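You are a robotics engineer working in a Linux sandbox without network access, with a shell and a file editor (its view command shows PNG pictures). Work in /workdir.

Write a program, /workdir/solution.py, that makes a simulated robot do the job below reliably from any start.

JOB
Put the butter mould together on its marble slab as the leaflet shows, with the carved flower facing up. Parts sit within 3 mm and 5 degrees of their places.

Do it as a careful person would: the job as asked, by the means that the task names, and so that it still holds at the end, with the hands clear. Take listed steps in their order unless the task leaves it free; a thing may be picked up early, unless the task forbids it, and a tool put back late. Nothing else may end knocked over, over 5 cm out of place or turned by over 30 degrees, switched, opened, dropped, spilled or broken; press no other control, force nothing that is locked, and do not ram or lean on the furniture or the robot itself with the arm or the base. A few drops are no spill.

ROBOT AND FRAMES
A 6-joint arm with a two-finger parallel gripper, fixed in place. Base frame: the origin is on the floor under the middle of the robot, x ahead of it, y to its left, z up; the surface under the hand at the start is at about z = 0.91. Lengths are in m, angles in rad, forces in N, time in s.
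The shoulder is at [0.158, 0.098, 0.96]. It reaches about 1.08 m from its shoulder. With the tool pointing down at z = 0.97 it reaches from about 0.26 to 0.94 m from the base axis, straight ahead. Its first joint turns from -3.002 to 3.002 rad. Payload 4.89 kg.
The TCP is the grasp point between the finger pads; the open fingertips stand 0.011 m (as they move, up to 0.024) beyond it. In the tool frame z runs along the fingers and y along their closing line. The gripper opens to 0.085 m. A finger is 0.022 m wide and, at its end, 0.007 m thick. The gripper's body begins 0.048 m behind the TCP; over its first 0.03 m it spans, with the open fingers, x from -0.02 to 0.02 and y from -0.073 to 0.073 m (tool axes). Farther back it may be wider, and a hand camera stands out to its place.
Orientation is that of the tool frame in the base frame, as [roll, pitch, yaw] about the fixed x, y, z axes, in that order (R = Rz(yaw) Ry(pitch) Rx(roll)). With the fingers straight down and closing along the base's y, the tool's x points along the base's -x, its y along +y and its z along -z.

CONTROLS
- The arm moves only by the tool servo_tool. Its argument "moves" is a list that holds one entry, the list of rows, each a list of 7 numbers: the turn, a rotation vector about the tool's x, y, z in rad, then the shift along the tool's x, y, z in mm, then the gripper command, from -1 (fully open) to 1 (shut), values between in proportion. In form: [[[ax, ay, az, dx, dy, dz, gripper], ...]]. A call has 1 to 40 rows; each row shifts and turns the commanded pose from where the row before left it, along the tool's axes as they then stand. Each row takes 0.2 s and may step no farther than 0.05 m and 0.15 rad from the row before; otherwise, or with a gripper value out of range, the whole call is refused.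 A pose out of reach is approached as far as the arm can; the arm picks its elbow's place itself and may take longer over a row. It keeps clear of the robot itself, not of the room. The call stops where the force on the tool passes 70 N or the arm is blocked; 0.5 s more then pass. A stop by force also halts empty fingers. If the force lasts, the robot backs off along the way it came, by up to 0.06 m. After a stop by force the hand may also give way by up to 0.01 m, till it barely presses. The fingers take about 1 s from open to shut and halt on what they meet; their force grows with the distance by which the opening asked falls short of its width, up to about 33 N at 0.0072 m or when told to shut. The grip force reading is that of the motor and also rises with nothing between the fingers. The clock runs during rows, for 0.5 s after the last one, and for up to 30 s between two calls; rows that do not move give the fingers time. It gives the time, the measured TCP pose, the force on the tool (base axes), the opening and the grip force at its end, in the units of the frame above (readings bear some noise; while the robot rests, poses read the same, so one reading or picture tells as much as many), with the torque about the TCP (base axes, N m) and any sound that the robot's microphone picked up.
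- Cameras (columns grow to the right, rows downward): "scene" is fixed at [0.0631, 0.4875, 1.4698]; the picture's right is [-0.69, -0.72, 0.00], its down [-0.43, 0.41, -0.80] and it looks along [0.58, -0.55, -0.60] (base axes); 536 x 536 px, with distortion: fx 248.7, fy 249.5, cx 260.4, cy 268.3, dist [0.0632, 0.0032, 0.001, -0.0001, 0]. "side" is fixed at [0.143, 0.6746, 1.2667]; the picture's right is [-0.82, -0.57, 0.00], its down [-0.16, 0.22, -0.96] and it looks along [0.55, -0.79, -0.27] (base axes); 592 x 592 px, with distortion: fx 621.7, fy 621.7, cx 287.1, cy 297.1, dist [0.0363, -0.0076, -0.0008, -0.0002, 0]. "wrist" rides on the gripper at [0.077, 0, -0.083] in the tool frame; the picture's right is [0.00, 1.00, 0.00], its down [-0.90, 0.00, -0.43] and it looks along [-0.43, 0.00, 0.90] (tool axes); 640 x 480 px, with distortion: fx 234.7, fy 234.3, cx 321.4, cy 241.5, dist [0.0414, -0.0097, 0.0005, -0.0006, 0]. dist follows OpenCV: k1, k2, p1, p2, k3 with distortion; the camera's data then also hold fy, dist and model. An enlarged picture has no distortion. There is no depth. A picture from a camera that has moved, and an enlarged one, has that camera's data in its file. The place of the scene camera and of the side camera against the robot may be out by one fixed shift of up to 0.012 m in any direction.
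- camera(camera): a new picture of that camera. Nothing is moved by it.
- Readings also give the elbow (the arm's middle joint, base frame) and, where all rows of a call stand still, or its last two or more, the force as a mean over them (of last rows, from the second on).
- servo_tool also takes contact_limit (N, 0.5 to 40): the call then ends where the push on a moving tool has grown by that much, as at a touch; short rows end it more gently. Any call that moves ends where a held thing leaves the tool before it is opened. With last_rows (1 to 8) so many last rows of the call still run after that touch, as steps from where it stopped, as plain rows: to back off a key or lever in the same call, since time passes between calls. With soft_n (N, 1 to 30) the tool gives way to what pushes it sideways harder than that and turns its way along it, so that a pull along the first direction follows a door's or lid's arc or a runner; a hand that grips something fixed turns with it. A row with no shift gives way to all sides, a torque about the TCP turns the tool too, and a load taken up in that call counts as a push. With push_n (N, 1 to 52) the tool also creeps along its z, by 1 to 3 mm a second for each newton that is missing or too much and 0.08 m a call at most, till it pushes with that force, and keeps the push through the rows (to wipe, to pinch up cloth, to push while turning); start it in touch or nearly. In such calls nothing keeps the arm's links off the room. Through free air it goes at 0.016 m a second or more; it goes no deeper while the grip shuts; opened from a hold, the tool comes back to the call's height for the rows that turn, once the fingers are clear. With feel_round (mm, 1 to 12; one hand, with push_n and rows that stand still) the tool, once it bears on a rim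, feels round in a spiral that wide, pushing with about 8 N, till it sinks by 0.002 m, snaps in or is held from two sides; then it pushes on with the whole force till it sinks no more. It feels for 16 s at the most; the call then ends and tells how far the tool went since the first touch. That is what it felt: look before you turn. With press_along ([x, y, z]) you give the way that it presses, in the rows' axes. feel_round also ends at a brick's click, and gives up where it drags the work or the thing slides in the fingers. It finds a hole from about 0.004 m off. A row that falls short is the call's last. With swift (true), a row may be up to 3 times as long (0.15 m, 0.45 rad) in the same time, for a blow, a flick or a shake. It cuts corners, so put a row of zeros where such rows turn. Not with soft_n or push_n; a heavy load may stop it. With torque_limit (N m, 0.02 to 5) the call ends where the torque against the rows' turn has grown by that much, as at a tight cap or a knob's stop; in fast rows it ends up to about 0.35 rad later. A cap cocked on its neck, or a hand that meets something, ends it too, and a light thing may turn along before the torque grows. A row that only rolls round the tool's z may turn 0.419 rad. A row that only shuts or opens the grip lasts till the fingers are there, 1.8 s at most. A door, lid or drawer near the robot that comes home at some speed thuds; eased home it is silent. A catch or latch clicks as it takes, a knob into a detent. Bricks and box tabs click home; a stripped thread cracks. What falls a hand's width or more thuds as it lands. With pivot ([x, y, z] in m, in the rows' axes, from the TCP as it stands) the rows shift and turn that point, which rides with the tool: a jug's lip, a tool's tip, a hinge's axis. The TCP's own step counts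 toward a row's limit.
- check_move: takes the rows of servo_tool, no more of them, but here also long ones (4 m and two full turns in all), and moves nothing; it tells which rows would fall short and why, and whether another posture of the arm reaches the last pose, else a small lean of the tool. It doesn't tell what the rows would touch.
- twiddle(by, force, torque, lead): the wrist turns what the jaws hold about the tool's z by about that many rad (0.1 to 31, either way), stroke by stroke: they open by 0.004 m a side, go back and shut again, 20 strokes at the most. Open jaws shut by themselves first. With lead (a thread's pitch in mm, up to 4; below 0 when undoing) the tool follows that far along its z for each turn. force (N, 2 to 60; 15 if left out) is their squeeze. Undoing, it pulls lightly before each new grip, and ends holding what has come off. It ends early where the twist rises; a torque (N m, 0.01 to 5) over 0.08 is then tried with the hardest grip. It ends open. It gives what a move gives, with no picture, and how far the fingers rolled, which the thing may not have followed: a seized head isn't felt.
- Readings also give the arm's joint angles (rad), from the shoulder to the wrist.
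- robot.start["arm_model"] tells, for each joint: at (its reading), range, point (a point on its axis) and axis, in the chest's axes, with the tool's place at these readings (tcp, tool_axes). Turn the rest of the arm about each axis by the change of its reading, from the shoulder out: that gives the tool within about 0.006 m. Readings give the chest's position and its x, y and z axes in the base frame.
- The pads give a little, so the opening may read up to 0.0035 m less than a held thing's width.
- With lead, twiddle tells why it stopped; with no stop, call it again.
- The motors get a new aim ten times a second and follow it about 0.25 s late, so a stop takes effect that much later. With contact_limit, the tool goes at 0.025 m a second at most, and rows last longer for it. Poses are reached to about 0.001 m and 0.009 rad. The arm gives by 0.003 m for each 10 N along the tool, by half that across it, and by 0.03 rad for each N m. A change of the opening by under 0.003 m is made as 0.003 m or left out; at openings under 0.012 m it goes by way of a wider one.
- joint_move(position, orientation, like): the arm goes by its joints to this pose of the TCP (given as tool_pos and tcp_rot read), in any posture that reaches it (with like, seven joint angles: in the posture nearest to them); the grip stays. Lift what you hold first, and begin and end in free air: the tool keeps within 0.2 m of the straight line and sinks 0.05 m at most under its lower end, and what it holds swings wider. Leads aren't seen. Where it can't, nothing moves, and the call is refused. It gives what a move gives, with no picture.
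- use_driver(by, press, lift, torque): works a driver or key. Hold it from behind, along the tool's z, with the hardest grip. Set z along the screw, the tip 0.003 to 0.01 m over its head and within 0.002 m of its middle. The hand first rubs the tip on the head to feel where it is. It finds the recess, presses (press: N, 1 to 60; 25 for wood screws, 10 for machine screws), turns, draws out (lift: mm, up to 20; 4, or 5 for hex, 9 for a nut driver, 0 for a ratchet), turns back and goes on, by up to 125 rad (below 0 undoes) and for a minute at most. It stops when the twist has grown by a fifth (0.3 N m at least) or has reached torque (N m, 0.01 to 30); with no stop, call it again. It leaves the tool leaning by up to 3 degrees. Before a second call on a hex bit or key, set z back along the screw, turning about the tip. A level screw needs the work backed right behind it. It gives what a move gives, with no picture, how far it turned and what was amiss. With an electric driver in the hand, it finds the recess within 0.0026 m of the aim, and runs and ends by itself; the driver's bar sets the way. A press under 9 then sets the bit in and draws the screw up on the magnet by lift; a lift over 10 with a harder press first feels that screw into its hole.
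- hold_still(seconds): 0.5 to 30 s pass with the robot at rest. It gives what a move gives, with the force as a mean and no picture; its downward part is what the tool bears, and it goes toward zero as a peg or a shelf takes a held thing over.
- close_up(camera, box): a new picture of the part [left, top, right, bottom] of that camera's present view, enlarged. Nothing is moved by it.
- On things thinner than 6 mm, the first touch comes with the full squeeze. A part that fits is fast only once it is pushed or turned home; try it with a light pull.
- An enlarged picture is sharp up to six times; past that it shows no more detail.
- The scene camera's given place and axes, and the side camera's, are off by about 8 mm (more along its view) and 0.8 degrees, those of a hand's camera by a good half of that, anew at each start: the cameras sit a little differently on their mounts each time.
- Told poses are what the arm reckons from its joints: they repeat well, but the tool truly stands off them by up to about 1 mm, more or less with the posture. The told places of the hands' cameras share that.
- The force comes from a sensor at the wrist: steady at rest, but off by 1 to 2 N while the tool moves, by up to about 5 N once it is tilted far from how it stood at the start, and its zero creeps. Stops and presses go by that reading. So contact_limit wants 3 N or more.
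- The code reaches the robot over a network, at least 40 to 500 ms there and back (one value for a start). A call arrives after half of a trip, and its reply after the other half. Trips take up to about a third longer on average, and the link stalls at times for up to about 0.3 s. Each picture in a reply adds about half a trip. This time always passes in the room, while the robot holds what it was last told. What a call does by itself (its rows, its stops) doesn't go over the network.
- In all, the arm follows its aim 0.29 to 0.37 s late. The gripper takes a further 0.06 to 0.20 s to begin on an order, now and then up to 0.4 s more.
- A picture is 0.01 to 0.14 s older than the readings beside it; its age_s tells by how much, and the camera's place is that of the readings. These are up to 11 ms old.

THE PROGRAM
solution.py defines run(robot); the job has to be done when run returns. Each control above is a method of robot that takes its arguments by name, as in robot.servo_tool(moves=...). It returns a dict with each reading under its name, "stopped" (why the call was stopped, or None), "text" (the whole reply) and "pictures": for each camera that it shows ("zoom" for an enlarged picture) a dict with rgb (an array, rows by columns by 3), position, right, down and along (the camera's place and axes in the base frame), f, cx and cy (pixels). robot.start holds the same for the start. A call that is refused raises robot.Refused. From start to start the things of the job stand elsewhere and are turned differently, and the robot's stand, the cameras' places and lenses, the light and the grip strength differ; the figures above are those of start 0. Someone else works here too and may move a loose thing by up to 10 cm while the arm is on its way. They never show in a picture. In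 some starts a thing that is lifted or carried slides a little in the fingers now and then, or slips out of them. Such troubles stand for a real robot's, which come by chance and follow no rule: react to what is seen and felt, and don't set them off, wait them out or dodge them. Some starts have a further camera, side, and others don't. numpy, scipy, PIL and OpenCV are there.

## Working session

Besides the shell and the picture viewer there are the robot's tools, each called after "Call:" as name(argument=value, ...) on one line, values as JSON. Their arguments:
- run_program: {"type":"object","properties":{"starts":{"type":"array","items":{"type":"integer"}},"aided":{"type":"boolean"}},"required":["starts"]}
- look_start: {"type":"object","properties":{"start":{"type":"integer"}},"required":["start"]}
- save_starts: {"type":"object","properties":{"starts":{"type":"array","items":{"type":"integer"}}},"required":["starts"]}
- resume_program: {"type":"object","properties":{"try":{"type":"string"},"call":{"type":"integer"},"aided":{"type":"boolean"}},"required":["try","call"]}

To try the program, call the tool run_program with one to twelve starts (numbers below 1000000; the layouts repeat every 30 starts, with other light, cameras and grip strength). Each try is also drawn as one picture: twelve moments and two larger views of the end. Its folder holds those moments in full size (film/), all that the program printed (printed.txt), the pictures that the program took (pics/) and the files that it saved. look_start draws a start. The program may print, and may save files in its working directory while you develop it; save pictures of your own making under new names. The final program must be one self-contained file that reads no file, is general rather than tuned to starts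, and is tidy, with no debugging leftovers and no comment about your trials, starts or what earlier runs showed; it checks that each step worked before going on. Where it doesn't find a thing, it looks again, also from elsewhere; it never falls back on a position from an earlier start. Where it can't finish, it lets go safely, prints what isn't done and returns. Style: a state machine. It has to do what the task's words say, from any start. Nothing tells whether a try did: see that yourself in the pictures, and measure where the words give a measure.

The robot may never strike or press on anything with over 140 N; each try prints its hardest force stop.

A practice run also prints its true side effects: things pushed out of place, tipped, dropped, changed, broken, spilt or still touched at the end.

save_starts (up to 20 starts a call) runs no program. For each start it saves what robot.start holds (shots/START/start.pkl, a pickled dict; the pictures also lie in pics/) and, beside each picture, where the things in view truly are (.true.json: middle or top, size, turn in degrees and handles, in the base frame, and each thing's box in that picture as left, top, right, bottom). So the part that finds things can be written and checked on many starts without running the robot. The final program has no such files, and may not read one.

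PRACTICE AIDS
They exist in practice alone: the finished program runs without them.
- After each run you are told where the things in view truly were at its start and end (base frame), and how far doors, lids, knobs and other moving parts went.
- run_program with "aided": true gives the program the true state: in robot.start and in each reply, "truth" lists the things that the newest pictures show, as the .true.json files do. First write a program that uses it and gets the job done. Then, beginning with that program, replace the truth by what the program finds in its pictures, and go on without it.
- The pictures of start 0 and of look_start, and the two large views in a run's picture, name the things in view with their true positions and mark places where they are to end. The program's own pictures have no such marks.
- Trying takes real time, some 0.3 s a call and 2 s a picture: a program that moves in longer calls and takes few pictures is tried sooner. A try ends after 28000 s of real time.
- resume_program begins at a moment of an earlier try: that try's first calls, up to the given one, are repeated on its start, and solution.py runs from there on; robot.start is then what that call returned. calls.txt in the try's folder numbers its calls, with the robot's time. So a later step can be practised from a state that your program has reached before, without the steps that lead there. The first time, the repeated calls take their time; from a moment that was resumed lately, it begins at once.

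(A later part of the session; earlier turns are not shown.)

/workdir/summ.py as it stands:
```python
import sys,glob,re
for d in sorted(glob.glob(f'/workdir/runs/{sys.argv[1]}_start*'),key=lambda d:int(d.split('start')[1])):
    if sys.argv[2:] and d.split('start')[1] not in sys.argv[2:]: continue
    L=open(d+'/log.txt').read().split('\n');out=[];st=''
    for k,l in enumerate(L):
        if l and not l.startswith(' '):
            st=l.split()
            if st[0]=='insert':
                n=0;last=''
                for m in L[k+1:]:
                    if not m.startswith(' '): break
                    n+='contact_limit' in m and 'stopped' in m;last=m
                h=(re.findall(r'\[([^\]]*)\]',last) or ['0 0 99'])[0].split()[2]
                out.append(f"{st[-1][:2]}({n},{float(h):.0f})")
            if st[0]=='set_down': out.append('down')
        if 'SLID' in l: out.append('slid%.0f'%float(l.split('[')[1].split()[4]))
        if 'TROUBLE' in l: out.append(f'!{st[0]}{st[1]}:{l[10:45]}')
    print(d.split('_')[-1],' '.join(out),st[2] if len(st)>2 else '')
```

Call:
run_program(starts=[28,29,30,32,33,34,35,37])

```text
start 28: the program ran to its end; ended at 564 s after 221 calls; force stops 0; side effects: none; picture: runs/021_start28/film.png
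truly, at the start (base frame, m): marble slab middle [0.487, -0.201, 0.928], turned -21.0 degrees; long mould wall middle [0.767, -0.11, 0.953], turned -90.0 degrees; short mould wall middle [0.805, 0.06, 0.953], turned -90.0 degrees; long mould wall middle [0.635, -0.095, 0.943], turned -98.0 degrees; short mould wall middle [0.805, 0.0, 0.953], turned -90.0 degrees; carved flower block middle [0.513, 0.336, 0.929], turned -87.0 degrees; mould collar middle [0.558, 0.071, 0.926], turned -161.0 degrees; butter presser middle [0.595, 0.34, 0.962], turned -87.0 degrees; butter print board middle [0.559, 0.241, 0.915], turned -87.0 degrees
truly, at the end (base frame, m): marble slab middle [0.487, -0.201, 0.928], turned -21.0 degrees; long mould wall middle [0.499, -0.17, 0.959], turned 159.0 degrees; short mould wall middle [0.539, -0.221, 0.959], turned -21.0 degrees; long mould wall middle [0.475, -0.235, 0.959], turned -21.0 degrees; short mould wall middle [0.436, -0.182, 0.959], turned 159.0 degrees; carved flower block middle [0.487, -0.202, 0.947], turned -20.0 degrees; mould collar middle [0.487, -0.203, 0.984], turned -21.0 degrees; butter presser middle [0.487, -0.202, 0.998], turned -21.0 degrees; bread bin lid middle [0.81, -0.36, 1.119], turned 90.0 degrees; butter wall board middle [0.805, -0.05, 0.921], turned -90.0 degrees; bread bin middle [0.81, -0.36, 1.002], turned 90.0 degrees; spice jar middle [0.861, 0.161, 0.983], turned -45.0 degrees
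truly, parts that move: spice carousel turntable turns from 0 (shut) to 360 (open) degrees: 0 at the start, 0 to 0 on the way, 0 at the end; toaster cancel button slides from 0 (shut) to 2 (open) mm: -0 at the start, -0 to -0 on the way, -0 at the end; toaster lever slides from 0 (shut) to 76 (open) mm: -0 at the start, -0 to -0 on the way, -0 at the end
troubles 0 cpu 52

start 29: the program ran to its end; ended at 556 s after 244 calls; force stops 0; side effects: none; picture: runs/021_start29/film.png
truly, at the start (base frame, m): marble slab middle [0.519, -0.165, 0.928], turned -41.0 degrees; long mould wall middle [0.72, -0.164, 0.943], turned 82.0 degrees; short mould wall middle [0.805, 0.01, 0.953], turned -90.0 degrees; long mould wall middle [0.843, -0.16, 0.953], turned 90.0 degrees; short mould wall middle [0.805, -0.05, 0.953], turned -90.0 degrees; carved flower block middle [0.576, 0.253, 0.929], turned -94.0 degrees; mould collar middle [0.562, 0.087, 0.928], turned -118.0 degrees; butter presser middle [0.658, 0.246, 0.962], turned -94.0 degrees; butter print board middle [0.609, 0.153, 0.915], turned -94.0 degrees
truly, at the end (base frame, m): marble slab middle [0.519, -0.165, 0.928], turned -41.0 degrees; long mould wall middle [0.543, -0.139, 0.959], turned 139.0 degrees; short mould wall middle [0.561, -0.201, 0.959], turned -41.0 degrees; long mould wall middle [0.497, -0.191, 0.959], turned -41.0 degrees; short mould wall middle [0.478, -0.129, 0.959], turned 139.0 degrees; carved flower block middle [0.519, -0.165, 0.947], turned -41.0 degrees; mould collar middle [0.52, -0.165, 0.984], turned -41.0 degrees; butter presser middle [0.519, -0.164, 0.998], turned -41.0 degrees; butter wall board middle [0.805, -0.1, 0.921], turned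 -90.0 degrees; bread bin lid middle [0.81, -0.41, 1.119], turned 90.0 degrees; bread bin middle [0.81, -0.41, 1.002], turned 90.0 degrees; spice jar middle [0.861, 0.111, 0.983], turned -45.0 degrees; butter mould leaflet middle [0.995, -0.1, 1.043], turned -92.0 degrees; butter print board middle [0.609, 0.153, 0.915], turned -94.0 degrees; spice jar middle [0.91, 0.091, 0.983], turned 0.0 degrees; spice jar middle [0.841, 0.16, 0.983], turned -90.0 degrees
truly, parts that move: spice carousel turntable turns from 0 (shut) to 360 (open) degrees: 0 at the start, 0 to 0 on the way, 0 at the end
troubles 0 cpu 57

start 30: the program ran to its end; ended at 782 s after 348 calls; force stops 0; side effects: none; picture: runs/021_start30/film.png
truly, at the start (base frame, m): marble slab middle [0.598, -0.151, 0.928], turned -32.0 degrees; long mould wall middle [0.91, -0.039, 0.953], turned -179.0 degrees; short mould wall middle [0.905, 0.06, 0.953], turned -90.0 degrees; long mould wall middle [0.78, 0.133, 0.943], turned -104.0 degrees; short mould wall middle [0.905, 0.0, 0.953], turned -90.0 degrees; carved flower block middle [0.604, 0.297, 0.929], turned -88.0 degrees; mould collar middle [0.629, 0.083, 0.928], turned -33.0 degrees; butter presser middle [0.686, 0.301, 0.962], turned -88.0 degrees
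truly, at the end (base frame, m): marble slab middle [0.598, -0.151, 0.928], turned -32.0 degrees; long mould wall middle [0.617, -0.122, 0.959], turned 148.0 degrees; short mould wall middle [0.646, -0.18, 0.959], turned -32.0 degrees; long mould wall middle [0.58, -0.181, 0.959], turned -32.0 degrees; short mould wall middle [0.552, -0.122, 0.959], turned 148.0 degrees; carved flower block middle [0.598, -0.151, 0.947], turned -32.0 degrees; mould collar middle [0.598, -0.151, 0.984], turned -32.0 degrees; butter presser middle [0.599, -0.15, 0.998], turned -32.0 degrees; bread bin lid middle [0.91, -0.36, 1.119], turned 90.0 degrees; bread bin middle [0.91, -0.36, 1.002], turned 90.0 degrees; dog treat middle [0.689, -0.564, 0.928], turned -90.0 degrees; dog treat middle [0.637, -0.591, 0.928], turned -90.0 degrees; yellow cone middle [0.803, -0.561, 0.945], turned -90.0 degrees; dog treat middle [0.741, -0.591, 0.928], turned -90.0 degrees; dog treat middle [0.689, -0.618, 0.928], turned -90.0 degrees; dog treat middle [0.637, -0.645, 0.928], turned -90.0 degrees
truly, parts that move: spice carousel turntable turns from 0 (shut) to 360 (open) degrees: 0 at the start, 0 to 0 on the way, 0 at the end; toaster lever slides from 0 (shut) to 76 (open) mm: -0 at the start, -0 to -0 on the way, -0 at the end
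insert: the part does not go in
troubles 1 cpu 65

start 32: the program ran to its end; ended at 1429 s after 434 calls; force stops 0; side effects: none; picture: runs/021_start32/film.png
truly, at the start (base frame, m): marble slab middle [0.53, -0.27, 0.928], turned -84.0 degrees; long mould wall middle [0.603, -0.109, 0.943], turned 17.0 degrees; short mould wall middle [0.795, 0.005, 0.953], turned -89.0 degrees; long mould wall middle [0.793, -0.101, 0.953], turned -176.0 degrees; short mould wall middle [0.797, -0.055, 0.953], turned -89.0 degrees; carved flower block middle [0.53, 0.265, 0.929], turned -80.0 degrees; mould collar middle [0.497, 0.063, 0.925], turned -21.0 degrees; butter presser middle [0.61, 0.28, 0.962], turned -80.0 degrees; butter print board middle [0.587, 0.177, 0.915], turned -80.0 degrees; spice jar middle [0.841, 0.16, 0.983], turned -90.0 degrees; spice jar middle [0.861, 0.111, 0.983], turned -45.0 degrees
truly, at the end (base frame, m): marble slab middle [0.53, -0.27, 0.928], turned -84.0 degrees; long mould wall middle [0.496, -0.273, 0.959], turned -84.0 degrees; short mould wall middle [0.536, -0.324, 0.959], turned -84.0 degrees; long mould wall middle [0.564, -0.266, 0.959], turned 96.0 degrees; short mould wall middle [0.524, -0.215, 0.959], turned 96.0 degrees; carved flower block middle [0.53, -0.27, 0.947], turned -84.0 degrees; mould collar middle [0.497, 0.063, 0.925], turned -21.0 degrees; butter presser middle [0.61, 0.28, 0.962], turned -80.0 degrees; butter mould leaflet middle [0.998, -0.102, 1.043], turned -87.0 degrees; bread bin lid middle [0.81, -0.41, 1.119], turned 90.0 degrees; butter wall board middle [0.798, -0.105, 0.921], turned -89.0 degrees; bread bin middle [0.81, -0.41, 1.002], turned 90.0 degrees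; spice jar middle [0.91, 0.091, 0.983], turned 0.0 degrees; spice jar middle [0.861, 0.111, 0.983], turned -45.0 degrees; spice jar middle [0.959, 0.111, 0.983], turned 45.0 degrees; spice jar middle [0.841, 0.16, 0.983], turned -90.0 degrees
truly, parts that move: spice carousel turntable turns from 0 (shut) to 360 (open) degrees: 0 at the start, 0 to 0 on the way, 0 at the end; toaster cancel button slides from 0 (shut) to 2 (open) mm: -0 at the start, -0 to -0 on the way, -0 at the end; toaster lever slides from 0 (shut) to 76 (open) mm: -0 at the start, -0 to -0 on the way, -0 at the end; toaster browning dial turns from 0 (shut) to 250 (open) degrees: 100 at the start, 100 to 100 on the way, 100 at the end
line_up: the part has slid so far that the hand would not clear the mould
recover: the part has slipped out of the fingers
inspect: the part is no longer where it was seen
choose: the short wall is not in sight
choose: the short wall is not in sight
inspect: the part is no longer where it was seen
inspect: the part is no longer where it was seen
choose: the short wall is not in sight
plan: no grip leaves room for the hand
plan: no grip leaves room for the hand
choose: the short wall is not in sight
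inspect: the part is no longer where it was seen
inspect: the part is no longer where it was seen
choose: the short wall is not in sight
Not done: the short wall is not in its place.
Not done: the collar is not in its place.
Not done: the presser is not in its place.
troubles 14 cpu 412

start 33: the program ran to its end; ended at 676 s after 272 calls; force stops 0; side effects: none; picture: runs/021_start33/film.png
truly, at the start (base frame, m): marble slab middle [0.451, -0.185, 0.928], turned 11.0 degrees; long mould wall middle [0.641, -0.128, 0.951], turned 15.0 degrees; short mould wall middle [0.737, -0.025, 0.953], turned -94.0 degrees; long mould wall middle [0.612, -0.28, 0.924], turned 148.0 degrees; short mould wall middle [0.733, -0.085, 0.953], turned -94.0 degrees; carved flower block middle [0.45, 0.19, 0.929], turned -90.0 degrees; mould collar middle [0.459, 0.02, 0.928], turned 143.0 degrees; butter presser middle [0.532, 0.191, 0.962], turned -90.0 degrees; butter print board middle [0.491, 0.093, 0.915], turned -90.0 degrees
truly, at the end (base frame, m): marble slab middle [0.451, -0.185, 0.928], turned 11.0 degrees; long mould wall middle [0.457, -0.219, 0.959], turned 11.0 degrees; short mould wall middle [0.397, -0.196, 0.959], turned 11.0 degrees; long mould wall middle [0.444, -0.151, 0.959], turned -169.0 degrees; short mould wall middle [0.505, -0.174, 0.959], turned -169.0 degrees; carved flower block middle [0.45, -0.185, 0.947], turned -169.0 degrees; mould collar middle [0.451, -0.185, 0.984], turned 11.0 degrees; butter presser middle [0.452, -0.184, 0.998], turned -169.0 degrees; butter wall board middle [0.729, -0.134, 0.921], turned -94.0 degrees; butter print board middle [0.491, 0.093, 0.915], turned -90.0 degrees
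truly, parts that move: spice carousel turntable turns from 0 (shut) to 360 (open) degrees: 0 at the start, 0 to 0 on the way, 0 at the end
troubles 0 cpu 89

start 34: the program ran to its end; ended at 612 s after 255 calls; force stops 0; side effects: none; picture: runs/021_start34/film.png
truly, at the start (base frame, m): marble slab middle [0.58, -0.104, 0.928], turned 97.0 degrees; long mould wall middle [0.76, -0.116, 0.953], turned -91.0 degrees; short mould wall middle [0.8, 0.053, 0.953], turned -91.0 degrees; long mould wall middle [0.673, 0.086, 0.924], turned 108.0 degrees; short mould wall middle [0.799, -0.007, 0.953], turned -91.0 degrees; carved flower block middle [0.536, 0.304, 0.929], turned -94.0 degrees; mould collar middle [0.431, 0.14, 0.924], turned -29.0 degrees; butter presser middle [0.618, 0.298, 0.962], turned -94.0 degrees; butter print board middle [0.57, 0.204, 0.915], turned -94.0 degrees
truly, at the end (base frame, m): marble slab middle [0.58, -0.104, 0.928], turned 97.0 degrees; long mould wall middle [0.545, -0.109, 0.959], turned -83.0 degrees; short mould wall middle [0.587, -0.159, 0.959], turned -83.0 degrees; long mould wall middle [0.614, -0.1, 0.959], turned 97.0 degrees; short mould wall middle [0.573, -0.05, 0.959], turned 97.0 degrees; carved flower block middle [0.579, -0.105, 0.947], turned -83.0 degrees; mould collar middle [0.58, -0.104, 0.984], turned -83.0 degrees; butter presser middle [0.58, -0.105, 0.998], turned -83.0 degrees; bread bin lid middle [0.81, -0.36, 1.119], turned 90.0 degrees
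truly, parts that move: spice carousel turntable turns from 0 (shut) to 360 (open) degrees: 0 at the start, 0 to 0 on the way, 0 at the end
troubles 0 cpu 60

start 35: the program ran to its end; ended at 873 s after 333 calls; force stops 0; side effects: none; picture: runs/021_start35/film.png
truly, at the start (base frame, m): marble slab middle [0.498, -0.116, 0.928], turned 162.0 degrees; long mould wall middle [0.748, -0.221, 0.953], turned -24.0 degrees; short mould wall middle [0.805, 0.01, 0.953], turned -90.0 degrees; long mould wall middle [0.663, -0.07, 0.943], turned 112.0 degrees; short mould wall middle [0.805, -0.05, 0.953], turned -90.0 degrees; carved flower block middle [0.539, 0.262, 0.929], turned -90.0 degrees; mould collar middle [0.535, 0.089, 0.928], turned -17.0 degrees; butter presser middle [0.621, 0.262, 0.962], turned -90.0 degrees; butter print board middle [0.581, 0.165, 0.915], turned -90.0 degrees
truly, at the end (base frame, m): marble slab middle [0.498, -0.116, 0.928], turned 162.0 degrees; long mould wall middle [0.509, -0.082, 0.959], turned 162.0 degrees; short mould wall middle [0.55, -0.133, 0.959], turned -18.0 degrees; long mould wall middle [0.487, -0.149, 0.959], turned -18.0 degrees; short mould wall middle [0.446, -0.098, 0.959], turned 162.0 degrees; carved flower block middle [0.498, -0.115, 0.947], turned -18.0 degrees; mould collar middle [0.499, -0.116, 0.984], turned -18.0 degrees; butter presser middle [0.498, -0.115, 0.998], turned -18.0 degrees; bread bin lid middle [0.81, -0.41, 1.119], turned 90.0 degrees; bread bin middle [0.81, -0.41, 1.002], turned 90.0 degrees; butter wall board middle [0.805, -0.1, 0.921], turned -90.0 degrees
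truly, parts that move: spice carousel turntable turns from 0 (shut) to 360 (open) degrees: 0 at the start, 0 to 0 on the way, 0 at the end; toaster lever slides from 0 (shut) to 76 (open) mm: -0 at the start, -0 to -0 on the way, -0 at the end; toaster browning dial turns from 0 (shut) to 250 (open) degrees: 100 at the start, 100 to 100 on the way, 100 at the end
carry: the part has slipped out of the fingers
carry: the part has slipped out of the fingers
troubles 2 cpu 154

start 37: the program ran to its end; ended at 1491 s after 583 calls; force stops 0; side effects: none; picture: runs/021_start37/film.png
truly, at the start (base frame, m): marble slab middle [0.559, -0.244, 0.928], turned 129.0 degrees; long mould wall middle [0.744, -0.038, 0.943], turned 29.0 degrees; short mould wall middle [0.905, 0.06, 0.953], turned -90.0 degrees; long mould wall middle [0.943, -0.11, 0.953], turned 90.0 degrees; short mould wall middle [0.905, 0.0, 0.953], turned -90.0 degrees; carved flower block middle [0.652, 0.324, 0.929], turned -107.0 degrees; mould collar middle [0.584, 0.151, 0.928], turned -21.0 degrees; butter presser middle [0.73, 0.3, 0.962], turned -107.0 degrees; butter print board middle [0.662, 0.22, 0.915], turned -107.0 degrees
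truly, at the end (base frame, m): marble slab middle [0.559, -0.244, 0.928], turned 129.0 degrees; long mould wall middle [0.532, -0.266, 0.959], turned -51.0 degrees; short mould wall middle [0.594, -0.287, 0.959], turned -51.0 degrees; long mould wall middle [0.586, -0.222, 0.959], turned 129.0 degrees; short mould wall middle [0.525, -0.201, 0.959], turned -51.0 degrees; carved flower block middle [0.559, -0.244, 0.947], turned -51.0 degrees; mould collar middle [0.559, -0.245, 0.984], turned -51.0 degrees; butter presser middle [0.559, -0.244, 0.998], turned -51.0 degrees; dog treat middle [0.637, -0.591, 0.928], turned -90.0 degrees; dog treat middle [0.689, -0.564, 0.928], turned -90.0 degrees; bread bin lid middle [0.91, -0.36, 1.119], turned 90.0 degrees; dog treat middle [0.689, -0.618, 0.928], turned -90.0 degrees; dog treat middle [0.741, -0.591, 0.928], turned -90.0 degrees; yellow cone middle [0.803, -0.561, 0.945], turned -90.0 degrees; bread bin middle [0.91, -0.36, 1.002], turned 90.0 degrees; dog treat middle [0.741, -0.645, 0.928], turned -90.0 degrees
truly, parts that move: spice carousel turntable turns from 0 (shut) to 360 (open) degrees: 0 at the start, 0 to 0 on the way, 0 at the end
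take: the part has slipped out of the fingers
take: the part has slipped out of the fingers
carry: the part has slipped out of the fingers
inspect: the part is no longer where it was seen
inspect: the part is no longer where it was seen
take: the part is no longer where it was seen
inspect: the part is no longer where it was seen
inspect: the part is no longer where it was seen
take: the part has slipped out of the fingers
troubles 9 cpu 270
```

```bash
cd /workdir && python3 summ.py 021; grep -h REACH runs/021*/log.txt | cut -c1-250
```

```text
start28 BL(1,0) LO(0,-0) LO(1,0) SH(1,0) SH(1,0) CO(0,12) PR(0,-1) t562
start29 BL(4,20) BL(2,0) LO(4,42) LO(1,1) slid2 LO(1,2) slid0 SH(1,2) SH(1,-1) CO(0,12) PR(0,-1) t554
start30 BL(3,1) LO(1,0) LO(1,-0) slid0 SH(4,78) slid0 SH(1,2) slid0 SH(4,79) SH(10,79) SH(18,99) !insert#204:the part does not go in down SH(1,1) CO(4,28) CO(3,12) PR(1,-0) t780
start32 BL(1,1) LO(1,0) slid-4 LO(4,42) LO(6,1) SH(1,-1) slid-23 !line_up#168:the part has slid so far that the h !recover#170:the part has slipped out of the fin !inspect#192:the part is no longer where it was  !choose#214:the short wall is not in sight !choose#234:the short wall is not in sight !inspect#254:the part is no longer where it was  !inspect#276:the part is no longer where it was  !choose#300:the short wall is not in sight !plan#324:no grip leaves room for the hand !plan#346:no grip leaves room for the hand !choose#366:the short wall is not in sight !inspect#386:the part is no longer where it was  !inspect#407:the part is no longer where it was  !choose#431:the short wall is not in sight t1426
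start33 BL(1,1) down down down LO(1,0) LO(1,-0) SH(1,0) SH(1,0) CO(0,12) PR(0,-0) t673
start34 BL(1,1) LO(1,1) down down LO(1,0) SH(1,-0) SH(1,0) CO(0,13) PR(0,-1) t610
start35 !carry#39:the part has slipped out of the fin !carry#71:the part has slipped out of the fin slid-29 slid8 BL(4,21) BL(5,3) slid-1 LO(1,2) down slid-3 LO(1,-0) slid-0 SH(1,2) slid-0 SH(1,0) CO(0,12) PR(1,-0) t870
start37 slid-6 BL(1,1) !take#60:the part has slipped out of the fin LO(1,0) down !take#137:the part has slipped out of the fin LO(1,0) !carry#201:the part has slipped out of the fin down !inspect#241:the part is no longer where it was  down !inspect#284:the part is no longer where it was  !take#309:the part is no longer where it was  down !inspect#353:the part is no longer where it was  down !inspect#396:the part is no longer where it was  down SH(4,4) SH(1,1) !take#500:the part has slipped out of the fin CO(0,12) PR(1,1) t1488
```

```bash
cd /workdir && n=$(grep -n "TROUBLE" runs/021_start32/log.txt | head -1 | cut -d: -f1); sed -n "$((n-22)),$((n+45))p" runs/021_start32/log.txt | cut -c1-230
```

```text
    #166 t456 5   F [-0.3  0.3 -1.2] M [-0.02 -0.04 -0.02] w10.1 
    #167 t458 5   F [-0.6 -0.1 -0.5] M [ 0.05 -0.11  0.  ] w10.1 
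carry #167 t458 SHORT_WALL
line_up #168 t464 SHORT_WALL
    SLID [ 19.05   0.    -5.86   0.   -23.     0.  ]
    fit #169 SHORT_WALL 0.66 [-0.15 -0.05  0.13 -0.01  0.02 -0.21]
    fit #169 SHORT_WALL 0.64 [ 0.1  -0.24  0.69 -0.17  0.49 -0.64]
    fit #169 SHORT_WALL 0.54 [-2.16 -0.    0.63 -0.12  1.66 -1.03]
    fit #169 SHORT_WALL 0.67 [ 1.98 -0.48 -1.93 -0.42 -1.58 -0.63]
    fit #169 SHORT_WALL 0.64 [ 0.27 -7.31  1.13 -7.07  0.34  2.22]
    fit #169 SHORT_WALL 0.53 [-1.38 -6.67  0.7  -6.44  1.33  1.96]
    fit #169 SHORT_WALL 0.64 [ 2.26 -7.78 -1.38 -7.3  -1.72  1.94]
    fit #169 SHORT_WALL 0.54 [ 0.51  1.9   1.    1.81  0.46 -0.48]
    fit #169 SHORT_WALL 0.41 [-0.78  1.45  1.2   1.22  1.41 -0.96]
    fit #169 SHORT_WALL 0.50 [ 3.09  1.96 -1.11  1.48 -1.79 -0.7 ]
    fit #169 SHORT_WALL 0.12 [ 0.25 -1.74 -0.32 -1.58  0.27  0.38]
    fit #169 SHORT_WALL 0.10 [-0.68 -1.24  0.13 -1.22  0.72  0.63]
    fit #169 SHORT_WALL 0.14 [ 2.78  0.33 -1.15  0.65 -1.39 -0.5 ]
    fit #169 SHORT_WALL 0.20 [ 0.31 -0.36  0.73 -0.42  0.78 -0.2 ]
    fit #169 SHORT_WALL 0.41 [ 0.84  7.45  1.16  6.77  0.44 -4.3 ]
    fit #169 SHORT_WALL 0.18 [ 1.84  1.14 -1.25  0.46 -0.65 -0.76]
    fit #170 SLAB 0.93 [-0.66 -0.9  -0.35  0.1   0.1  -0.05]
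  TROUBLE the part has slid so far that the hand would not clear the mould
recover #170 t464 SHORT_WALL
    #171 t467 5  [ 14.52   0.11 114.48  -0.27 -17.74  -0.8 ] F [-0.5 -0.1 -1.1] M [ 0.03 -0.06  0.  ] w10.1 
    #172 t469 5  [ 15.3   -0.13 169.38  -0.27 -17.74  -0.8 ] F [-0.1  0.1 -0.9] M [-0.   -0.03 -0.03] w0.0 stopped in row 5: the held thing left the tool; the commande
  TROUBLE the part has slipped out of the fingers
recover #172 t469 SHORT_WALL
    #173 t471 3   F [ 0.1  0.4 -0.9] M [-0.06 -0.01 -0.03] w26.0 
survey #173 t471 SHORT_WALL
   found [('SLAB', [530.0, -270.0, 928.0], [0.0, 0.0, 1.0]), ('COLLAR', [496.0, 64.0, 925.0], [0.0, 0.0, 1.0]), ('PRESSER', [615.0, 281.0, 963.0], [0.0, 0.0, 1.0]), ('SHORT_WALL', [927.0, -176.0, 954.0], [-0.0, -0.0, -1.0])]
choose #192 t519 
inspect #192 t519 SHORT_WALL
    identify 0.48 [-1.15  1.71  1.55 -0.17  6.01  0.32]
  TROUBLE the part is no longer where it was seen
recover #196 t554 SHORT_WALL
    #197 t556 3   F [ 1.1 -0.2  0.1] M [ 0.05  0.17 -0.01] w85.3 
survey #197 t556 SHORT_WALL
   found [('SLAB', [530.0, -270.0, 928.0], [0.0, 0.0, 1.0]), ('COLLAR', [497.0, 63.0, 926.0], [0.0, 0.0, 1.0]), ('PRESSER', [611.0, 280.0, 963.0], [0.0, 0.0, 1.0])]
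choose #214 t598 
  TROUBLE the short wall is not in sight
recover #214 t598 SHORT_WALL
    #215 t627 3   F [ 0.6 -0.1  0.2] M [0.04 0.14 0.02] w85.3 
survey #215 t627 SHORT_WALL
   found [('SLAB', [530.0, -270.0, 928.0], [0.0, 0.0, 1.0]), ('COLLAR', [496.0, 64.0, 926.0], [0.0, 0.0, 1.0]), ('PRESSER', [611.0, 281.0, 963.0], [0.0, 0.0, 1.0])]
choose #234 t672 
  TROUBLE the short wall is not in sight
recover #234 t672 SHORT_WALL
    #235 t702 3   F [0.7 0.5 0.8] M [-0.05  0.15 -0.01] w85.3 
survey #235 t702 SHORT_WALL
   found [('SLAB', [530.0, -270.0, 928.0], [0.0, 0.0, 1.0]), ('COLLAR', [496.0, 64.0, 926.0], [0.0, 0.0, 1.0]), ('PRESSER', [615.0, 281.0, 963.0], [0.0, 0.0, 1.0]), ('SHORT_WALL', [609.0, 265.0, 945.0], [-0.0, -1.0, -0.0])]
choose #254 t750 
inspect #254 t750 SHORT_WALL
    identify 0.34 [-2.72  8.91  1.08  0.   -0.48 -0.  ]
  TROUBLE the part is no longer where it was seen
recover #258 t784 SHORT_WALL
    #259 t787 3   F [ 0.5 -0.6 -0.1] M [ 0.06  0.08 -0.01] w85.3 
survey #259 t787 SHORT_WALL
   found [('SLAB', [530.0, -270.0, 928.0], [0.0, 0.0, 1.0]), ('COLLAR', [497.0, 64.0, 926.0], [0.0, 0.0, 1.0]), ('PRESSER', [611.0, 280.0, 962.0], [0.0, 0.0, 1.0]), ('SHORT_WALL', [605.0, 294.0, 932.0], [-0.0, -1.0, -0.0])]
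choose #276 t826 
inspect #276 t826 SHORT_WALL
    identify 0.40 [ -4.82 -11.74  -8.43   1.56  -0.15  -2.88]
  TROUBLE the part is no longer where it was seen
recover #280 t863 SHORT_WALL
    #281 t865 3   F [-0.9  0.3  0.1] M [ 0.   -0.17 -0.03] w85.3 
survey #281 t865 SHORT_WALL
   found [('SLAB', [530.0, -270.0, 928.0], [0.0, 0.0, 1.0]), ('COLLAR', [496.0, 63.0, 926.0], [0.0, 0.0, 1.0]), ('PRESSER', [611.0, 281.0, 963.0], [0.0, 0.0, 1.0])]
choose #300 t908 
```

```bash
cd /workdir && n=$(grep -n "TROUBLE" runs/021_start30/log.txt | head -1 | cut -d: -f1); grep -n "" runs/021_start30/log.txt | sed -n "$((n-112)),$((n+2))p" | grep -v " 3   F\| 4   F" | cut -d: -f2- | cut -c1-170 | head -80
```

```text
    SLID [-0.48 -0.   -1.5   0.    0.5  -0.  ]
    fit #136 SHORT_WALL 0.83 [ 0.51  0.07 -0.05  0.05 -0.06 -0.01]
    fit #137 SLAB 0.97 [ 0.35  0.15  0.08  0.12  0.03 -0.  ]
    fit #139 SHORT_WALL 0.88 [ 0.22 -0.07  0.09 -0.05 -0.02  0.02]
    fit #140 SLAB 0.96 [-0.05 -0.03 -0.09  0.04  0.05  0.03]
insert #140 t352 SHORT_WALL
    #141 t361 40 {'contact_limit': 4} [ 1.19  0.63 31.14  0.27  0.25  0.15] F [-0.8 -0.3  0. ] M [ 0.07 -0.07  0.03] w9.9 
    #142 t367 28 {'contact_limit': 4} [0.75 0.83 2.44 0.16 0.25 0.15] F [-0.7  0.2  0.4] M [0.   0.07 0.04] w9.9 stopped in row 26: the force on the tool changed by as mu
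release #142 t367 SHORT_WALL
check #145 t372 SHORT_WALL
    fit #149 SLAB 0.73 [-0.8   0.42 -0.03 -0.01 -0.06 -0.05]
    fit #149 SHORT_WALL 0.83 [-0.24  0.77 -0.27  0.16  0.1  -0.22]
   result [-0.  0.  0.  0.  0. -0.] True
choose #149 t378 
inspect #149 t378 SHORT_WALL
    identify 0.64 [-2.61  0.15 -0.33  0.   -0.   -0.17]
   pose [903.82  59.96 953.57] [0. 0. 1.] tilt 0.0
plan #153 t387 SHORT_WALL
   grip [ 0.   0.  68.5  0.   0.  -0. ] 26 -> short wall
take #153 t387 SHORT_WALL
    #154 t396 39  [ 14.61  -0.87 -79.73   0.09   0.29  -0.06] F [-0.3  0.1 -0.3] M [-0.01 -0.02  0.02] w26.0 
    fit #155 SHORT_WALL 0.92 [ 0.25  0.51 -0.05 -0.01  0.01 -0.  ]
    #156 t399 13 {'contact_limit': 5} [  0.88   0.01 -24.79   0.08   0.28   0.05] F [-0.3  0.3  0.2] M [-0.04 -0.03  0.02] w26.0 
    fit #157 SHORT_WALL 0.92 [ 0.03  0.04 -0.15  0.01  0.01  0.01]
    #158 t402 10 {'contact_limit': 5} [ 1.22  0.08  0.07 -0.26 -0.02  0.06] F [-0.1  0.   0.3] M [ 0.01 -0.02  0.03] w26.0 
    #159 t404 5  [ 1.22  0.08 -0.03 -0.26 -0.02  0.06] F [-0.1 -0.   0.2] M [-0.02 -0.03  0.02] w9.9 
    #160 t406 5   F [ 0.   0.3 -0.7] M [-0.05  0.01  0.  ] w9.9 
    #161 t408 5   F [-0.2  0.3 -0.5] M [-0.04 -0.01  0.  ] w9.9 
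carry #161 t408 SHORT_WALL
line_up #162 t414 SHORT_WALL
    SLID [-0.42  0.   -2.51  0.    0.5   0.  ]
    fit #163 SHORT_WALL 0.82 [-0.11  0.27 -0.07  0.09  0.02 -0.06]
    fit #164 SLAB 0.96 [ 0.9  -1.77  0.3  -0.17 -0.09  0.01]
    fit #166 SHORT_WALL 0.84 [-0.02  0.01 -0.05  0.05  0.01 -0.02]
    fit #167 SLAB 0.97 [-0.1   0.07 -0.03 -0.08 -0.08 -0.  ]
insert #167 t416 SHORT_WALL
    #168 t426 40 {'contact_limit': 4} [-0.23 -0.32 30.1   0.15  0.3   0.12] F [ 0.3  0.2 -0.3] M [-0.02  0.05  0.02] w9.9 
    #169 t431 28 {'contact_limit': 4} [0.08 0.19 4.3  0.15 0.3  0.12] F [0.1 0.2 0.2] M [-0.06  0.03  0.01] w9.9 stopped in row 25: the force on the tool changed by as mu
    #170 t432 3  [0.15 0.1  7.4  0.15 0.3  0.12] F [ 0.1  0.2 -0.3] M [-0.01  0.02  0.  ] w9.9 
    #171 t434 9 {'contact_limit': 4} [0.11 0.33 4.5  0.15 0.3  0.12] F [0.4 0.4 0.4] M [-0.05  0.03  0.02] w9.9 stopped in row 7: the force on the tool changed by as much
    #172 t436 3  [-0.09  0.42  7.4  -0.03  0.41  0.23] F [-0.  -2.2 -0.6] M [-0.11  0.07  0.02] w9.9 
    #173 t438 9 {'contact_limit': 4} [0.09 0.63 4.3  0.22 0.3  0.12] F [0.6 0.  0.3] M [-0.05  0.06  0.03] w9.9 stopped in row 7: the force on the tool changed by as much
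    #174 t439 3  [-0.44 -0.12  7.7   0.27  0.3   0.12] F [ 0.6  0.6 -0.4] M [0.01 0.09 0.01] w9.9 
    #175 t441 9 {'contact_limit': 4} [-0.35 -0.35  4.4   0.22  0.3   0.12] F [-0.1 -0.4 -0.1] M [ 0.03 -0.06  0.02] w9.9 stopped in row 6: the force on the tool changed b
    #176 t446 20  [-0.02 -0.13 78.7   0.22  0.3   0.12] F [ 0.3  0.2 -0.5] M [-0.03  0.04 -0.01] w9.9 
line_up #176 t446 SHORT_WALL
    fit #177 SHORT_WALL 0.81 [ 0.17 -0.    0.01  0.03 -0.01 -0.03]
    fit #178 SLAB 0.97 [ 0.2   0.46 -0.03 -0.13 -0.08  0.01]
insert #178 t446 SHORT_WALL
    #179 t455 40 {'contact_limit': 4} [ 0.15 -0.34 30.73  0.1   0.41  0.09] F [-0.1  0.4  0.1] M [-0.05 -0.01  0.03] w9.9 
    #180 t460 29 {'contact_limit': 4} [ 0.09 -0.33  4.73  0.1   0.41  0.09] F [-0.  -0.1  0.3] M [-0.01 -0.04  0.02] w9.9 stopped in row 25: the force on the tool changed
    #181 t462 3  [ 0.14 -0.19  7.63  0.1   0.41  0.09] F [ 0.4  0.3 -0.7] M [-0.03  0.07  0.  ] w9.9 
    #182 t464 9 {'contact_limit': 4} [ 0.37 -0.39  4.73  0.1   0.41  0.09] F [ 0.2 -0.2 -0. ] M [0.02 0.05 0.01] w9.9 stopped in row 6: the force on the tool changed by a
    #183 t465 3  [0.51 0.41 7.32 0.04 0.52 0.09] F [-0.4 -1.1 -0.3] M [0.02 0.   0.01] w9.9 
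    #184 t467 9 {'contact_limit': 4} [0.06 0.39 4.63 0.04 0.41 0.09] F [ 0.1 -0.2  0.2] M [-0.02  0.03  0.  ] w9.9 stopped in row 7: the force on the tool changed by as m
    #185 t468 3  [ 0.01 -0.53  7.53  0.28  0.41  0.2 ] F [ 0.1  1.7 -0.2] M [0.07 0.01 0.02] w9.9 
    #186 t470 9 {'contact_limit': 4} [-0.08 -0.51  4.83  0.05  0.41  0.09] F [0.3 0.2 0.1] M [-0.04 -0.01  0.01] w9.9 stopped in row 6: the force on the tool changed by a
    #187 t471 3  [ 0.33 -0.6   7.63  0.16  0.69 -0.03] F [-3.1  1.5  0.3] M [-0.    0.19  0.06] w9.9 
    #188 t473 9 {'contact_limit': 4} [ 0.37 -0.7   4.63  0.16  0.69 -0.2 ] F [-2.3  1.   0.5] M [-0.05  0.14  0.04] w9.9 stopped in row 6: the force on the tool changed b
    #189 t474 3  [-0.21 -0.44  7.74  0.09  0.24 -0.2 ] F [-0.1  0.  -0.6] M [ 0.01 -0.01  0.01] w9.9 
    #190 t476 9 {'contact_limit': 4} [-0.2  -0.67  4.54  0.09  0.24 -0.2 ] F [0.4 0.5 0.2] M [-0.1   0.01  0.02] w9.9 stopped in row 6: the force on the tool changed by a
    #191 t478 3  [ 0.38  0.06  7.03 -0.02  0.58 -0.2 ] F [-2.3 -0.4 -0.8] M [-0.11  0.19 -0.01] w9.9 
    #192 t479 9 {'contact_limit': 4} [ 0.23  0.08  4.73 -0.02  0.58 -0.2 ] F [-0.5  0.5 -0.1] M [-0.1   0.02  0.02] w9.9 stopped in row 6: the force on the tool changed b
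    #193 t481 3  [ 0.31 -0.8   7.93  0.04  0.35 -0.08] F [-0.8  2.3  0. ] M [ 0.04 -0.02  0.04] w9.9 
    #194 t482 9 {'contact_limit': 4} [ 0.36 -0.58  4.43 -0.02  0.24 -0.2 ] F [0.2 0.1 0.2] M [ 0.03 -0.01  0.03] w9.9 stopped in row 6: the force on the tool changed by a
    #195 t484 3  [-0.64 -0.27  7.14 -0.02  0.24 -0.2 ] F [ 0.   0.4 -0.7] M [-0.03  0.01  0.  ] w9.9 
    #196 t486 9 {'contact_limit': 4} [-0.79 -0.57  4.44 -0.31  0.12 -0.2 ] F [ 0.3  0.5 -0.1] M [-0.08  0.05  0.02] w9.9 stopped in row 7: the force on the tool changed b
    #197 t487 3  [ 0.55 -0.47  7.73 -0.02  0.52 -0.2 ] F [-2.4  0.8  0. ] M [0.   0.14 0.02] w9.9 
    #198 t489 9 {'contact_limit': 4} [ 0.24 -0.81  4.53 -0.02  0.64 -0.09] F [-0.1  0.5 -0. ] M [-0.07  0.07  0.02] w9.9 stopped in row 6: the force on the tool changed b
    #199 t494 20  [ 1.59 -1.17 78.93 -0.14  0.35 -0.14] F [ 0.3  0.3 -0.7] M [-0.03  0.04 -0.01] w9.9 
line_up #199 t494 SHORT_WALL
    fit #200 SHORT_WALL 0.81 [-0.16  0.09 -0.07  0.1   0.03 -0.03]
    fit #201 SLAB 0.97 [ 0.02 -0.53  0.14  0.01 -0.06  0.01]
    fit #203 SHORT_WALL 0.85 [ 0.18  0.05  0.01  0.06 -0.01 -0.03]
    fit #204 SLAB 0.97 [-0.01  0.11 -0.22 -0.07 -0.04 -0.03]
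insert #204 t495 SHORT_WALL
    #205 t504 40 {'contact_limit': 4} [-0.24 -0.49 30.28 -0.01  0.32 -0.23] F [ 0.   0.4 -0.5] M [-0.05 -0.01  0.03] w9.9 
    #206 t510 27 {'contact_limit': 4} [ 0.49 -0.04  4.68 -0.01  0.2  -0.23] F [ 0.2  0.2 -0. ] M [-0.07  0.    0.02] w9.9 stopped in row 25: the force on the tool changed
    #207 t511 3  [ 0.32 -0.17  7.38 -0.01  0.32 -0.23] F [ 0.2  0.5 -0.3] M [-0.08  0.03  0.  ] w9.9 
    #208 t513 9 {'contact_limit': 4} [ 0.32 -0.15  4.58 -0.01  0.2  -0.23] F [ 0.5 -0.3 -0.1] M [-0.    0.02  0.02] w9.9 stopped in row 7: the force on the tool changed b
```

```bash
cd /workdir && n=$(grep -n "TROUBLE" runs/021_start37/log.txt | sed -n 3p | cut -d: -f1); sed -n "$n,\$p" runs/021_start37/log.txt | grep -v "^    #\|^recover\|^choose\|^release" | sed 's/(.SLAB.[^)]*), //; s/(.COLLAR.[^)]*), //; s/(.PRESSER.[^)]*), //' | cut -c1-190 | grep -v "fit #" | head -90
```

```text
  TROUBLE the part has slipped out of the fingers
survey #203 t542 SHORT_WALL
   found [('SHORT_WALL', [904.0, 60.0, 953.0], [0.0, 0.0, 1.0]), ('SHORT_WALL', [691.0, -69.0, 915.0], [-0.0, -1.0, -0.0])]
inspect #221 t577 SHORT_WALL
    identify 0.84 [ 0.18  4.03 -1.15  8.29 -0.09 -0.  ]
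   pose [690.81 -70.69 916.  ] [-0. -1. -0.] tilt 8.3
plan #225 t599 SHORT_WALL
   grip [  0.   -18.43  54.35  35.18 -35.18  84.92] 79 -> [560. -20. 910.   0.   0. -45.]
take #225 t599 SHORT_WALL
set_down #234 t625 SHORT_WALL
inspect #241 t643 SHORT_WALL
    identify 0.15 [ 0.42 -2.87  0.69 -6.46 -4.36  1.44]
  TROUBLE the part is no longer where it was seen
survey #246 t654 SHORT_WALL
   found [('SHORT_WALL', [904.0, 60.0, 953.0], [0.0, 0.0, 1.0]), ('SHORT_WALL', [582.0, 3.0, 915.0], [-0.0, -1.0, -0.0])]
inspect #264 t688 SHORT_WALL
    identify 0.86 [-0.16 -5.24  1.01 -8.15 -0.13  0.18]
   pose [582.12   2.27 916.  ] [-0. -1. -0.] tilt 8.2
plan #268 t710 SHORT_WALL
   grip [  0.   -18.43  11.65 100.84 100.84 -41.77] 79 -> [ 460.    -60.    976.    -68.88 -166.3    -0.  ]
take #268 t710 SHORT_WALL
set_down #277 t734 SHORT_WALL
inspect #284 t755 SHORT_WALL
    identify 0.15 [ 4.81  3.91 -0.49  6.53 -4.41 -1.13]
  TROUBLE the part is no longer where it was seen
survey #289 t765 SHORT_WALL
   found [('SHORT_WALL', [904.0, 60.0, 953.0], [0.0, 0.0, 1.0]), ('SHORT_WALL', [483.0, -36.0, 916.0], [-0.0, -1.0, -0.0])]
inspect #305 t797 SHORT_WALL
    identify 0.96 [-0.41 -4.33  1.37 -8.05 -0.04  0.01]
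   pose [482.66 -37.18 915.58] [-0. -1. -0.] tilt 8.1
plan #309 t818 SHORT_WALL
   grip [  0.   -18.43  11.65 100.84 100.84 -41.77] 79 -> [ 620.    -40.    976.    -68.88 -166.3    -0.  ]
take #309 t818 SHORT_WALL
  TROUBLE the part is no longer where it was seen
survey #315 t837 SHORT_WALL
   found [('SHORT_WALL', [904.0, 60.0, 953.0], [0.0, 0.0, 1.0]), ('SHORT_WALL', [546.0, -79.0, 918.0], [-0.0, -1.0, -0.0])]
inspect #333 t872 SHORT_WALL
    identify 0.96 [ 0.23  1.07  0.64 -1.44 -0.5   0.95]
   pose [545.98 -79.   915.61] [-0. -1. -0.] tilt 8.1
plan #337 t894 SHORT_WALL
   grip [  0.   -18.43  11.65 100.84 100.84 -41.77] 79 -> [ 460.     20.    976.    -68.88 -166.3    -0.  ]
take #337 t894 SHORT_WALL
set_down #346 t921 SHORT_WALL
inspect #353 t940 SHORT_WALL
    identify 0.14 [ 4.6   5.91  1.49  7.07 -3.85 -1.21]
  TROUBLE the part is no longer where it was seen
survey #358 t951 SHORT_WALL
   found [('SHORT_WALL', [482.0, 43.0, 918.0], [-0.0, -1.0, -0.0]), ('SHORT_WALL', [1030.0, 149.0, 1033.0], [-0.0, -0.0, -1.0])]
inspect #376 t984 SHORT_WALL
    identify 0.85 [-0.83 -0.52  0.53 -5.11  0.63 -7.06]
   pose [481.86  41.91 915.76] [-0. -1. -0.] tilt 7.8
plan #380 t1021 SHORT_WALL
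   grip [  0.   -18.43  11.65 100.84 100.84 -41.77] 79 -> [ 620.    -40.    976.    -68.88 -166.3    -0.  ]
take #380 t1021 SHORT_WALL
set_down #389 t1045 SHORT_WALL
inspect #396 t1064 SHORT_WALL
    identify 0.17 [ 5.26  1.56  1.51  5.61 -4.46  1.08]
  TROUBLE the part is no longer where it was seen
survey #401 t1075 SHORT_WALL
   found [('SHORT_WALL', [904.0, 60.0, 953.0], [0.0, 0.0, 1.0]), ('SHORT_WALL', [643.0, -17.0, 916.0], [-0.0, -1.0, -0.0])]
inspect #417 t1106 SHORT_WALL
    identify 0.96 [-0.51  0.43  0.    0.   -0.03  0.  ]
   pose [642.92 -17.04 915.58] [-0. -1. -0.] tilt 0.0
plan #421 t1126 SHORT_WALL
   grip [  0.   -18.43  54.35  35.18 -35.18  84.92] 79 -> [500. -20. 910.   0.   0. 135.]
take #421 t1126 SHORT_WALL
set_down #429 t1144 SHORT_WALL
inspect #436 t1163 SHORT_WALL
    identify 0.92 [ 0.41  0.61 -0.27  0.13 -0.19  0.25]
   pose [499.58 -20.29 942.94] [0. 0. 1.] tilt 0.0
plan #440 t1170 SHORT_WALL
   grip [   0.     0.    68.5    0.    -0.  -180. ] 26 -> short wall
take #440 t1170 SHORT_WALL
carry #448 t1191 SHORT_WALL
line_up #449 t1196 SHORT_WALL
insert #454 t1198 SHORT_WALL
check #465 t1228 SHORT_WALL
   result [ 0.  0.  0.  0. -0.  0.] True
inspect #469 t1234 SHORT_WALL
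    identify 0.94 [-0.24 -0.76  0.37 -0.   -0.    0.29]
   pose [904.05  59.47 953.54] [0. 0. 1.] tilt 0.0
plan #473 t1243 SHORT_WALL
   grip [ 0.   0.  68.5  0.   0.  -0. ] 26 -> short wall
take #473 t1243 SHORT_WALL
carry #481 t1264 SHORT_WALL
line_up #482 t1271 SHORT_WALL
insert #487 t1273 SHORT_WALL
check #492 t1294 SHORT_WALL
   result [-0.  0.  0. -0.  0.  0.] True
inspect #496 t1301 COLLAR
```

```bash
cd /workdir && ls runs/021_start37/fit_2[2-9]*SHORT* runs/021_start37/fit_30*SHORT*; python3 - <<'E'
import cv2,numpy as np
a=[cv2.imread(f'/workdir/runs/021_start37/fit_{n}_SHORT_WALL.jpg') for n in('225','309')]
cv2.imwrite('/workdir/v/a.png',np.vstack(a))
E
```

```text
runs/021_start37/fit_225_SHORT_WALL.jpg
runs/021_start37/fit_228_SHORT_WALL.jpg
runs/021_start37/fit_230_SHORT_WALL.jpg
runs/021_start37/fit_236_SHORT_WALL.jpg
runs/021_start37/fit_245_SHORT_WALL.jpg
runs/021_start37/fit_268_SHORT_WALL.jpg
runs/021_start37/fit_271_SHORT_WALL.jpg
runs/021_start37/fit_273_SHORT_WALL.jpg
runs/021_start37/fit_279_SHORT_WALL.jpg
runs/021_start37/fit_288_SHORT_WALL.jpg
runs/021_start37/fit_309_SHORT_WALL.jpg
```

View /workdir/v/a.png

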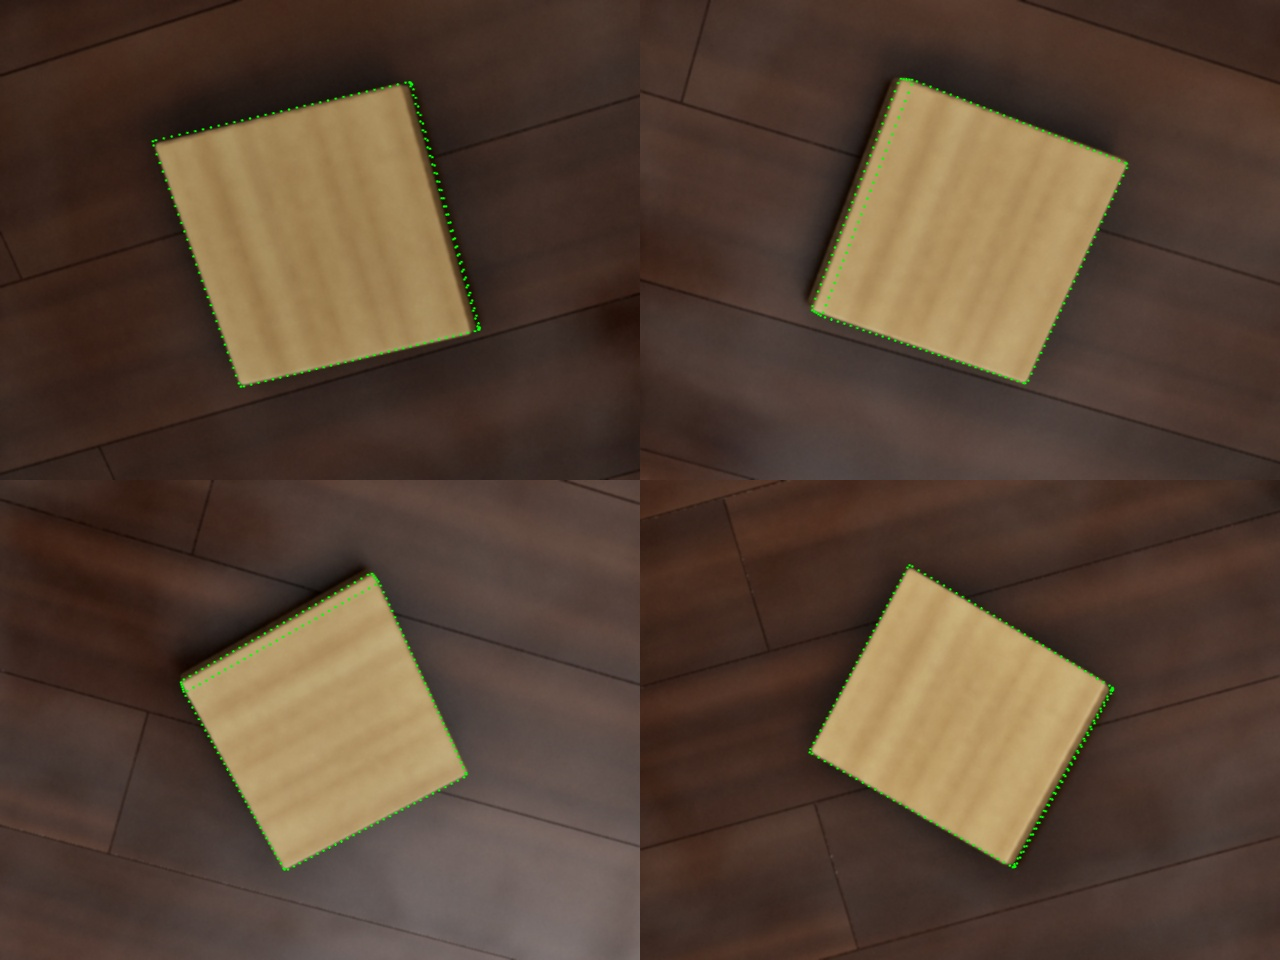

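```bash
cd /workdir && sed -n '/^take #225/,/^inspect #241/p;/^take #421/,/^inspect #436/p' runs/021_start37/log.txt | cut -c1-150 | awk 'NR<14||NR>24' ; python3 - <<'E'
import cv2,numpy as np
a=[cv2.imread(f'/workdir/runs/021_start37/fit_{n}_SHORT_WALL.jpg') for n in('236','431')]
cv2.imwrite('/workdir/v/a.png',np.hstack(a))
E
```

```text
take #225 t599 SHORT_WALL
    #226 t609 40  [  67.52   24.78 -129.39   -9.95   -9.5    83.62] F [ 0.6 -2.5  0.1] M [ 0.35  0.09 -0.02] w78.8 
    #227 t613 19  [ 47.56   0.18 -64.19  -0.03  -0.09   0.  ] F [ 1.2 -2.4  0.6] M [ 0.35  0.16 -0.07] w78.8 
    fit #228 SHORT_WALL 0.93 [ 0.33 -0.02  1.58 -0.07  0.01 -0.  ]
    #229 t617 12 {'contact_limit': 5} [ 15.08  -0.14 -19.32  -0.26   0.24  -0.1 ] F [ 1.1 -2.4  0.6] M [ 0.36  0.15 -0.05] w78.8 
    fit #230 SHORT_WALL 0.86 [ 0.19 -0.23 -0.04 -0.08 -0.01  0.  ]
    #231 t620 10 {'contact_limit': 5} [-0.3  -0.41 -0.16 -0.26  0.17 -0.09] F [ 1.5 -2.2  0.4] M [ 0.31  0.18 -0.09] w78.8 
    #232 t622 5  [-0.48 -0.3  -0.42  0.21  0.45  0.14] F [ 1.5 -2.4  2.3] M [ 0.36  0.15 -0.12] w60.8 
    #233 t624 5   F [ 1.6 -2.4 -0.8] M [ 0.26  0.19 -0.13] w60.8 
    #234 t625 5   F [ 1.6 -1.8 -0.8] M [ 0.2   0.2  -0.12] w60.8 
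set_down #234 t625 SHORT_WALL
    #235 t632 26  [ 0.24  0.53 40.16  0.2   0.02  0.31] F [ 1.2  3.5 -1.9] M [-0.19  0.12  0.15] w60.8 
    fit #236 SHORT_WALL 0.88 [-0.08 -0.69 -0.05 -0.12 -0.02  0.03]
    #428 t1143 5   F [ 2.9  1.5 -1.8] M [-0.05  0.19  0.14] w60.8 
    #429 t1144 5   F [ 3.9  2.2 -2.2] M [-0.1   0.26  0.15] w60.8 
set_down #429 t1144 SHORT_WALL
    #430 t1152 30  [ 0.08 -0.25 39.49  0.28  0.35  0.04] F [-4.7  0.1  0.9] M [-0.13 -0.54 -0.47] w60.8 
    fit #431 SHORT_WALL 0.91 [ 0.02  0.57 -0.4   0.11  0.04 -0.01]
    #432 t1153 4  [-0.67 -0.5  15.28 -0.24  0.27 -0.09] F [-3.8  0.4  1.5] M [-0.21 -0.48 -0.36] w60.8 
    #433 t1158 23 {'contact_limit': 3} [-0.32 -0.1   0.22 -0.13  0.19 -0.06] F [-4.   1.1  2.1] M [-0.25 -0.5  -0.37] w60.8 stopped in row 18: the for
release #433 t1158 SHORT_WALL
inspect #436 t1163 SHORT_WALL
```

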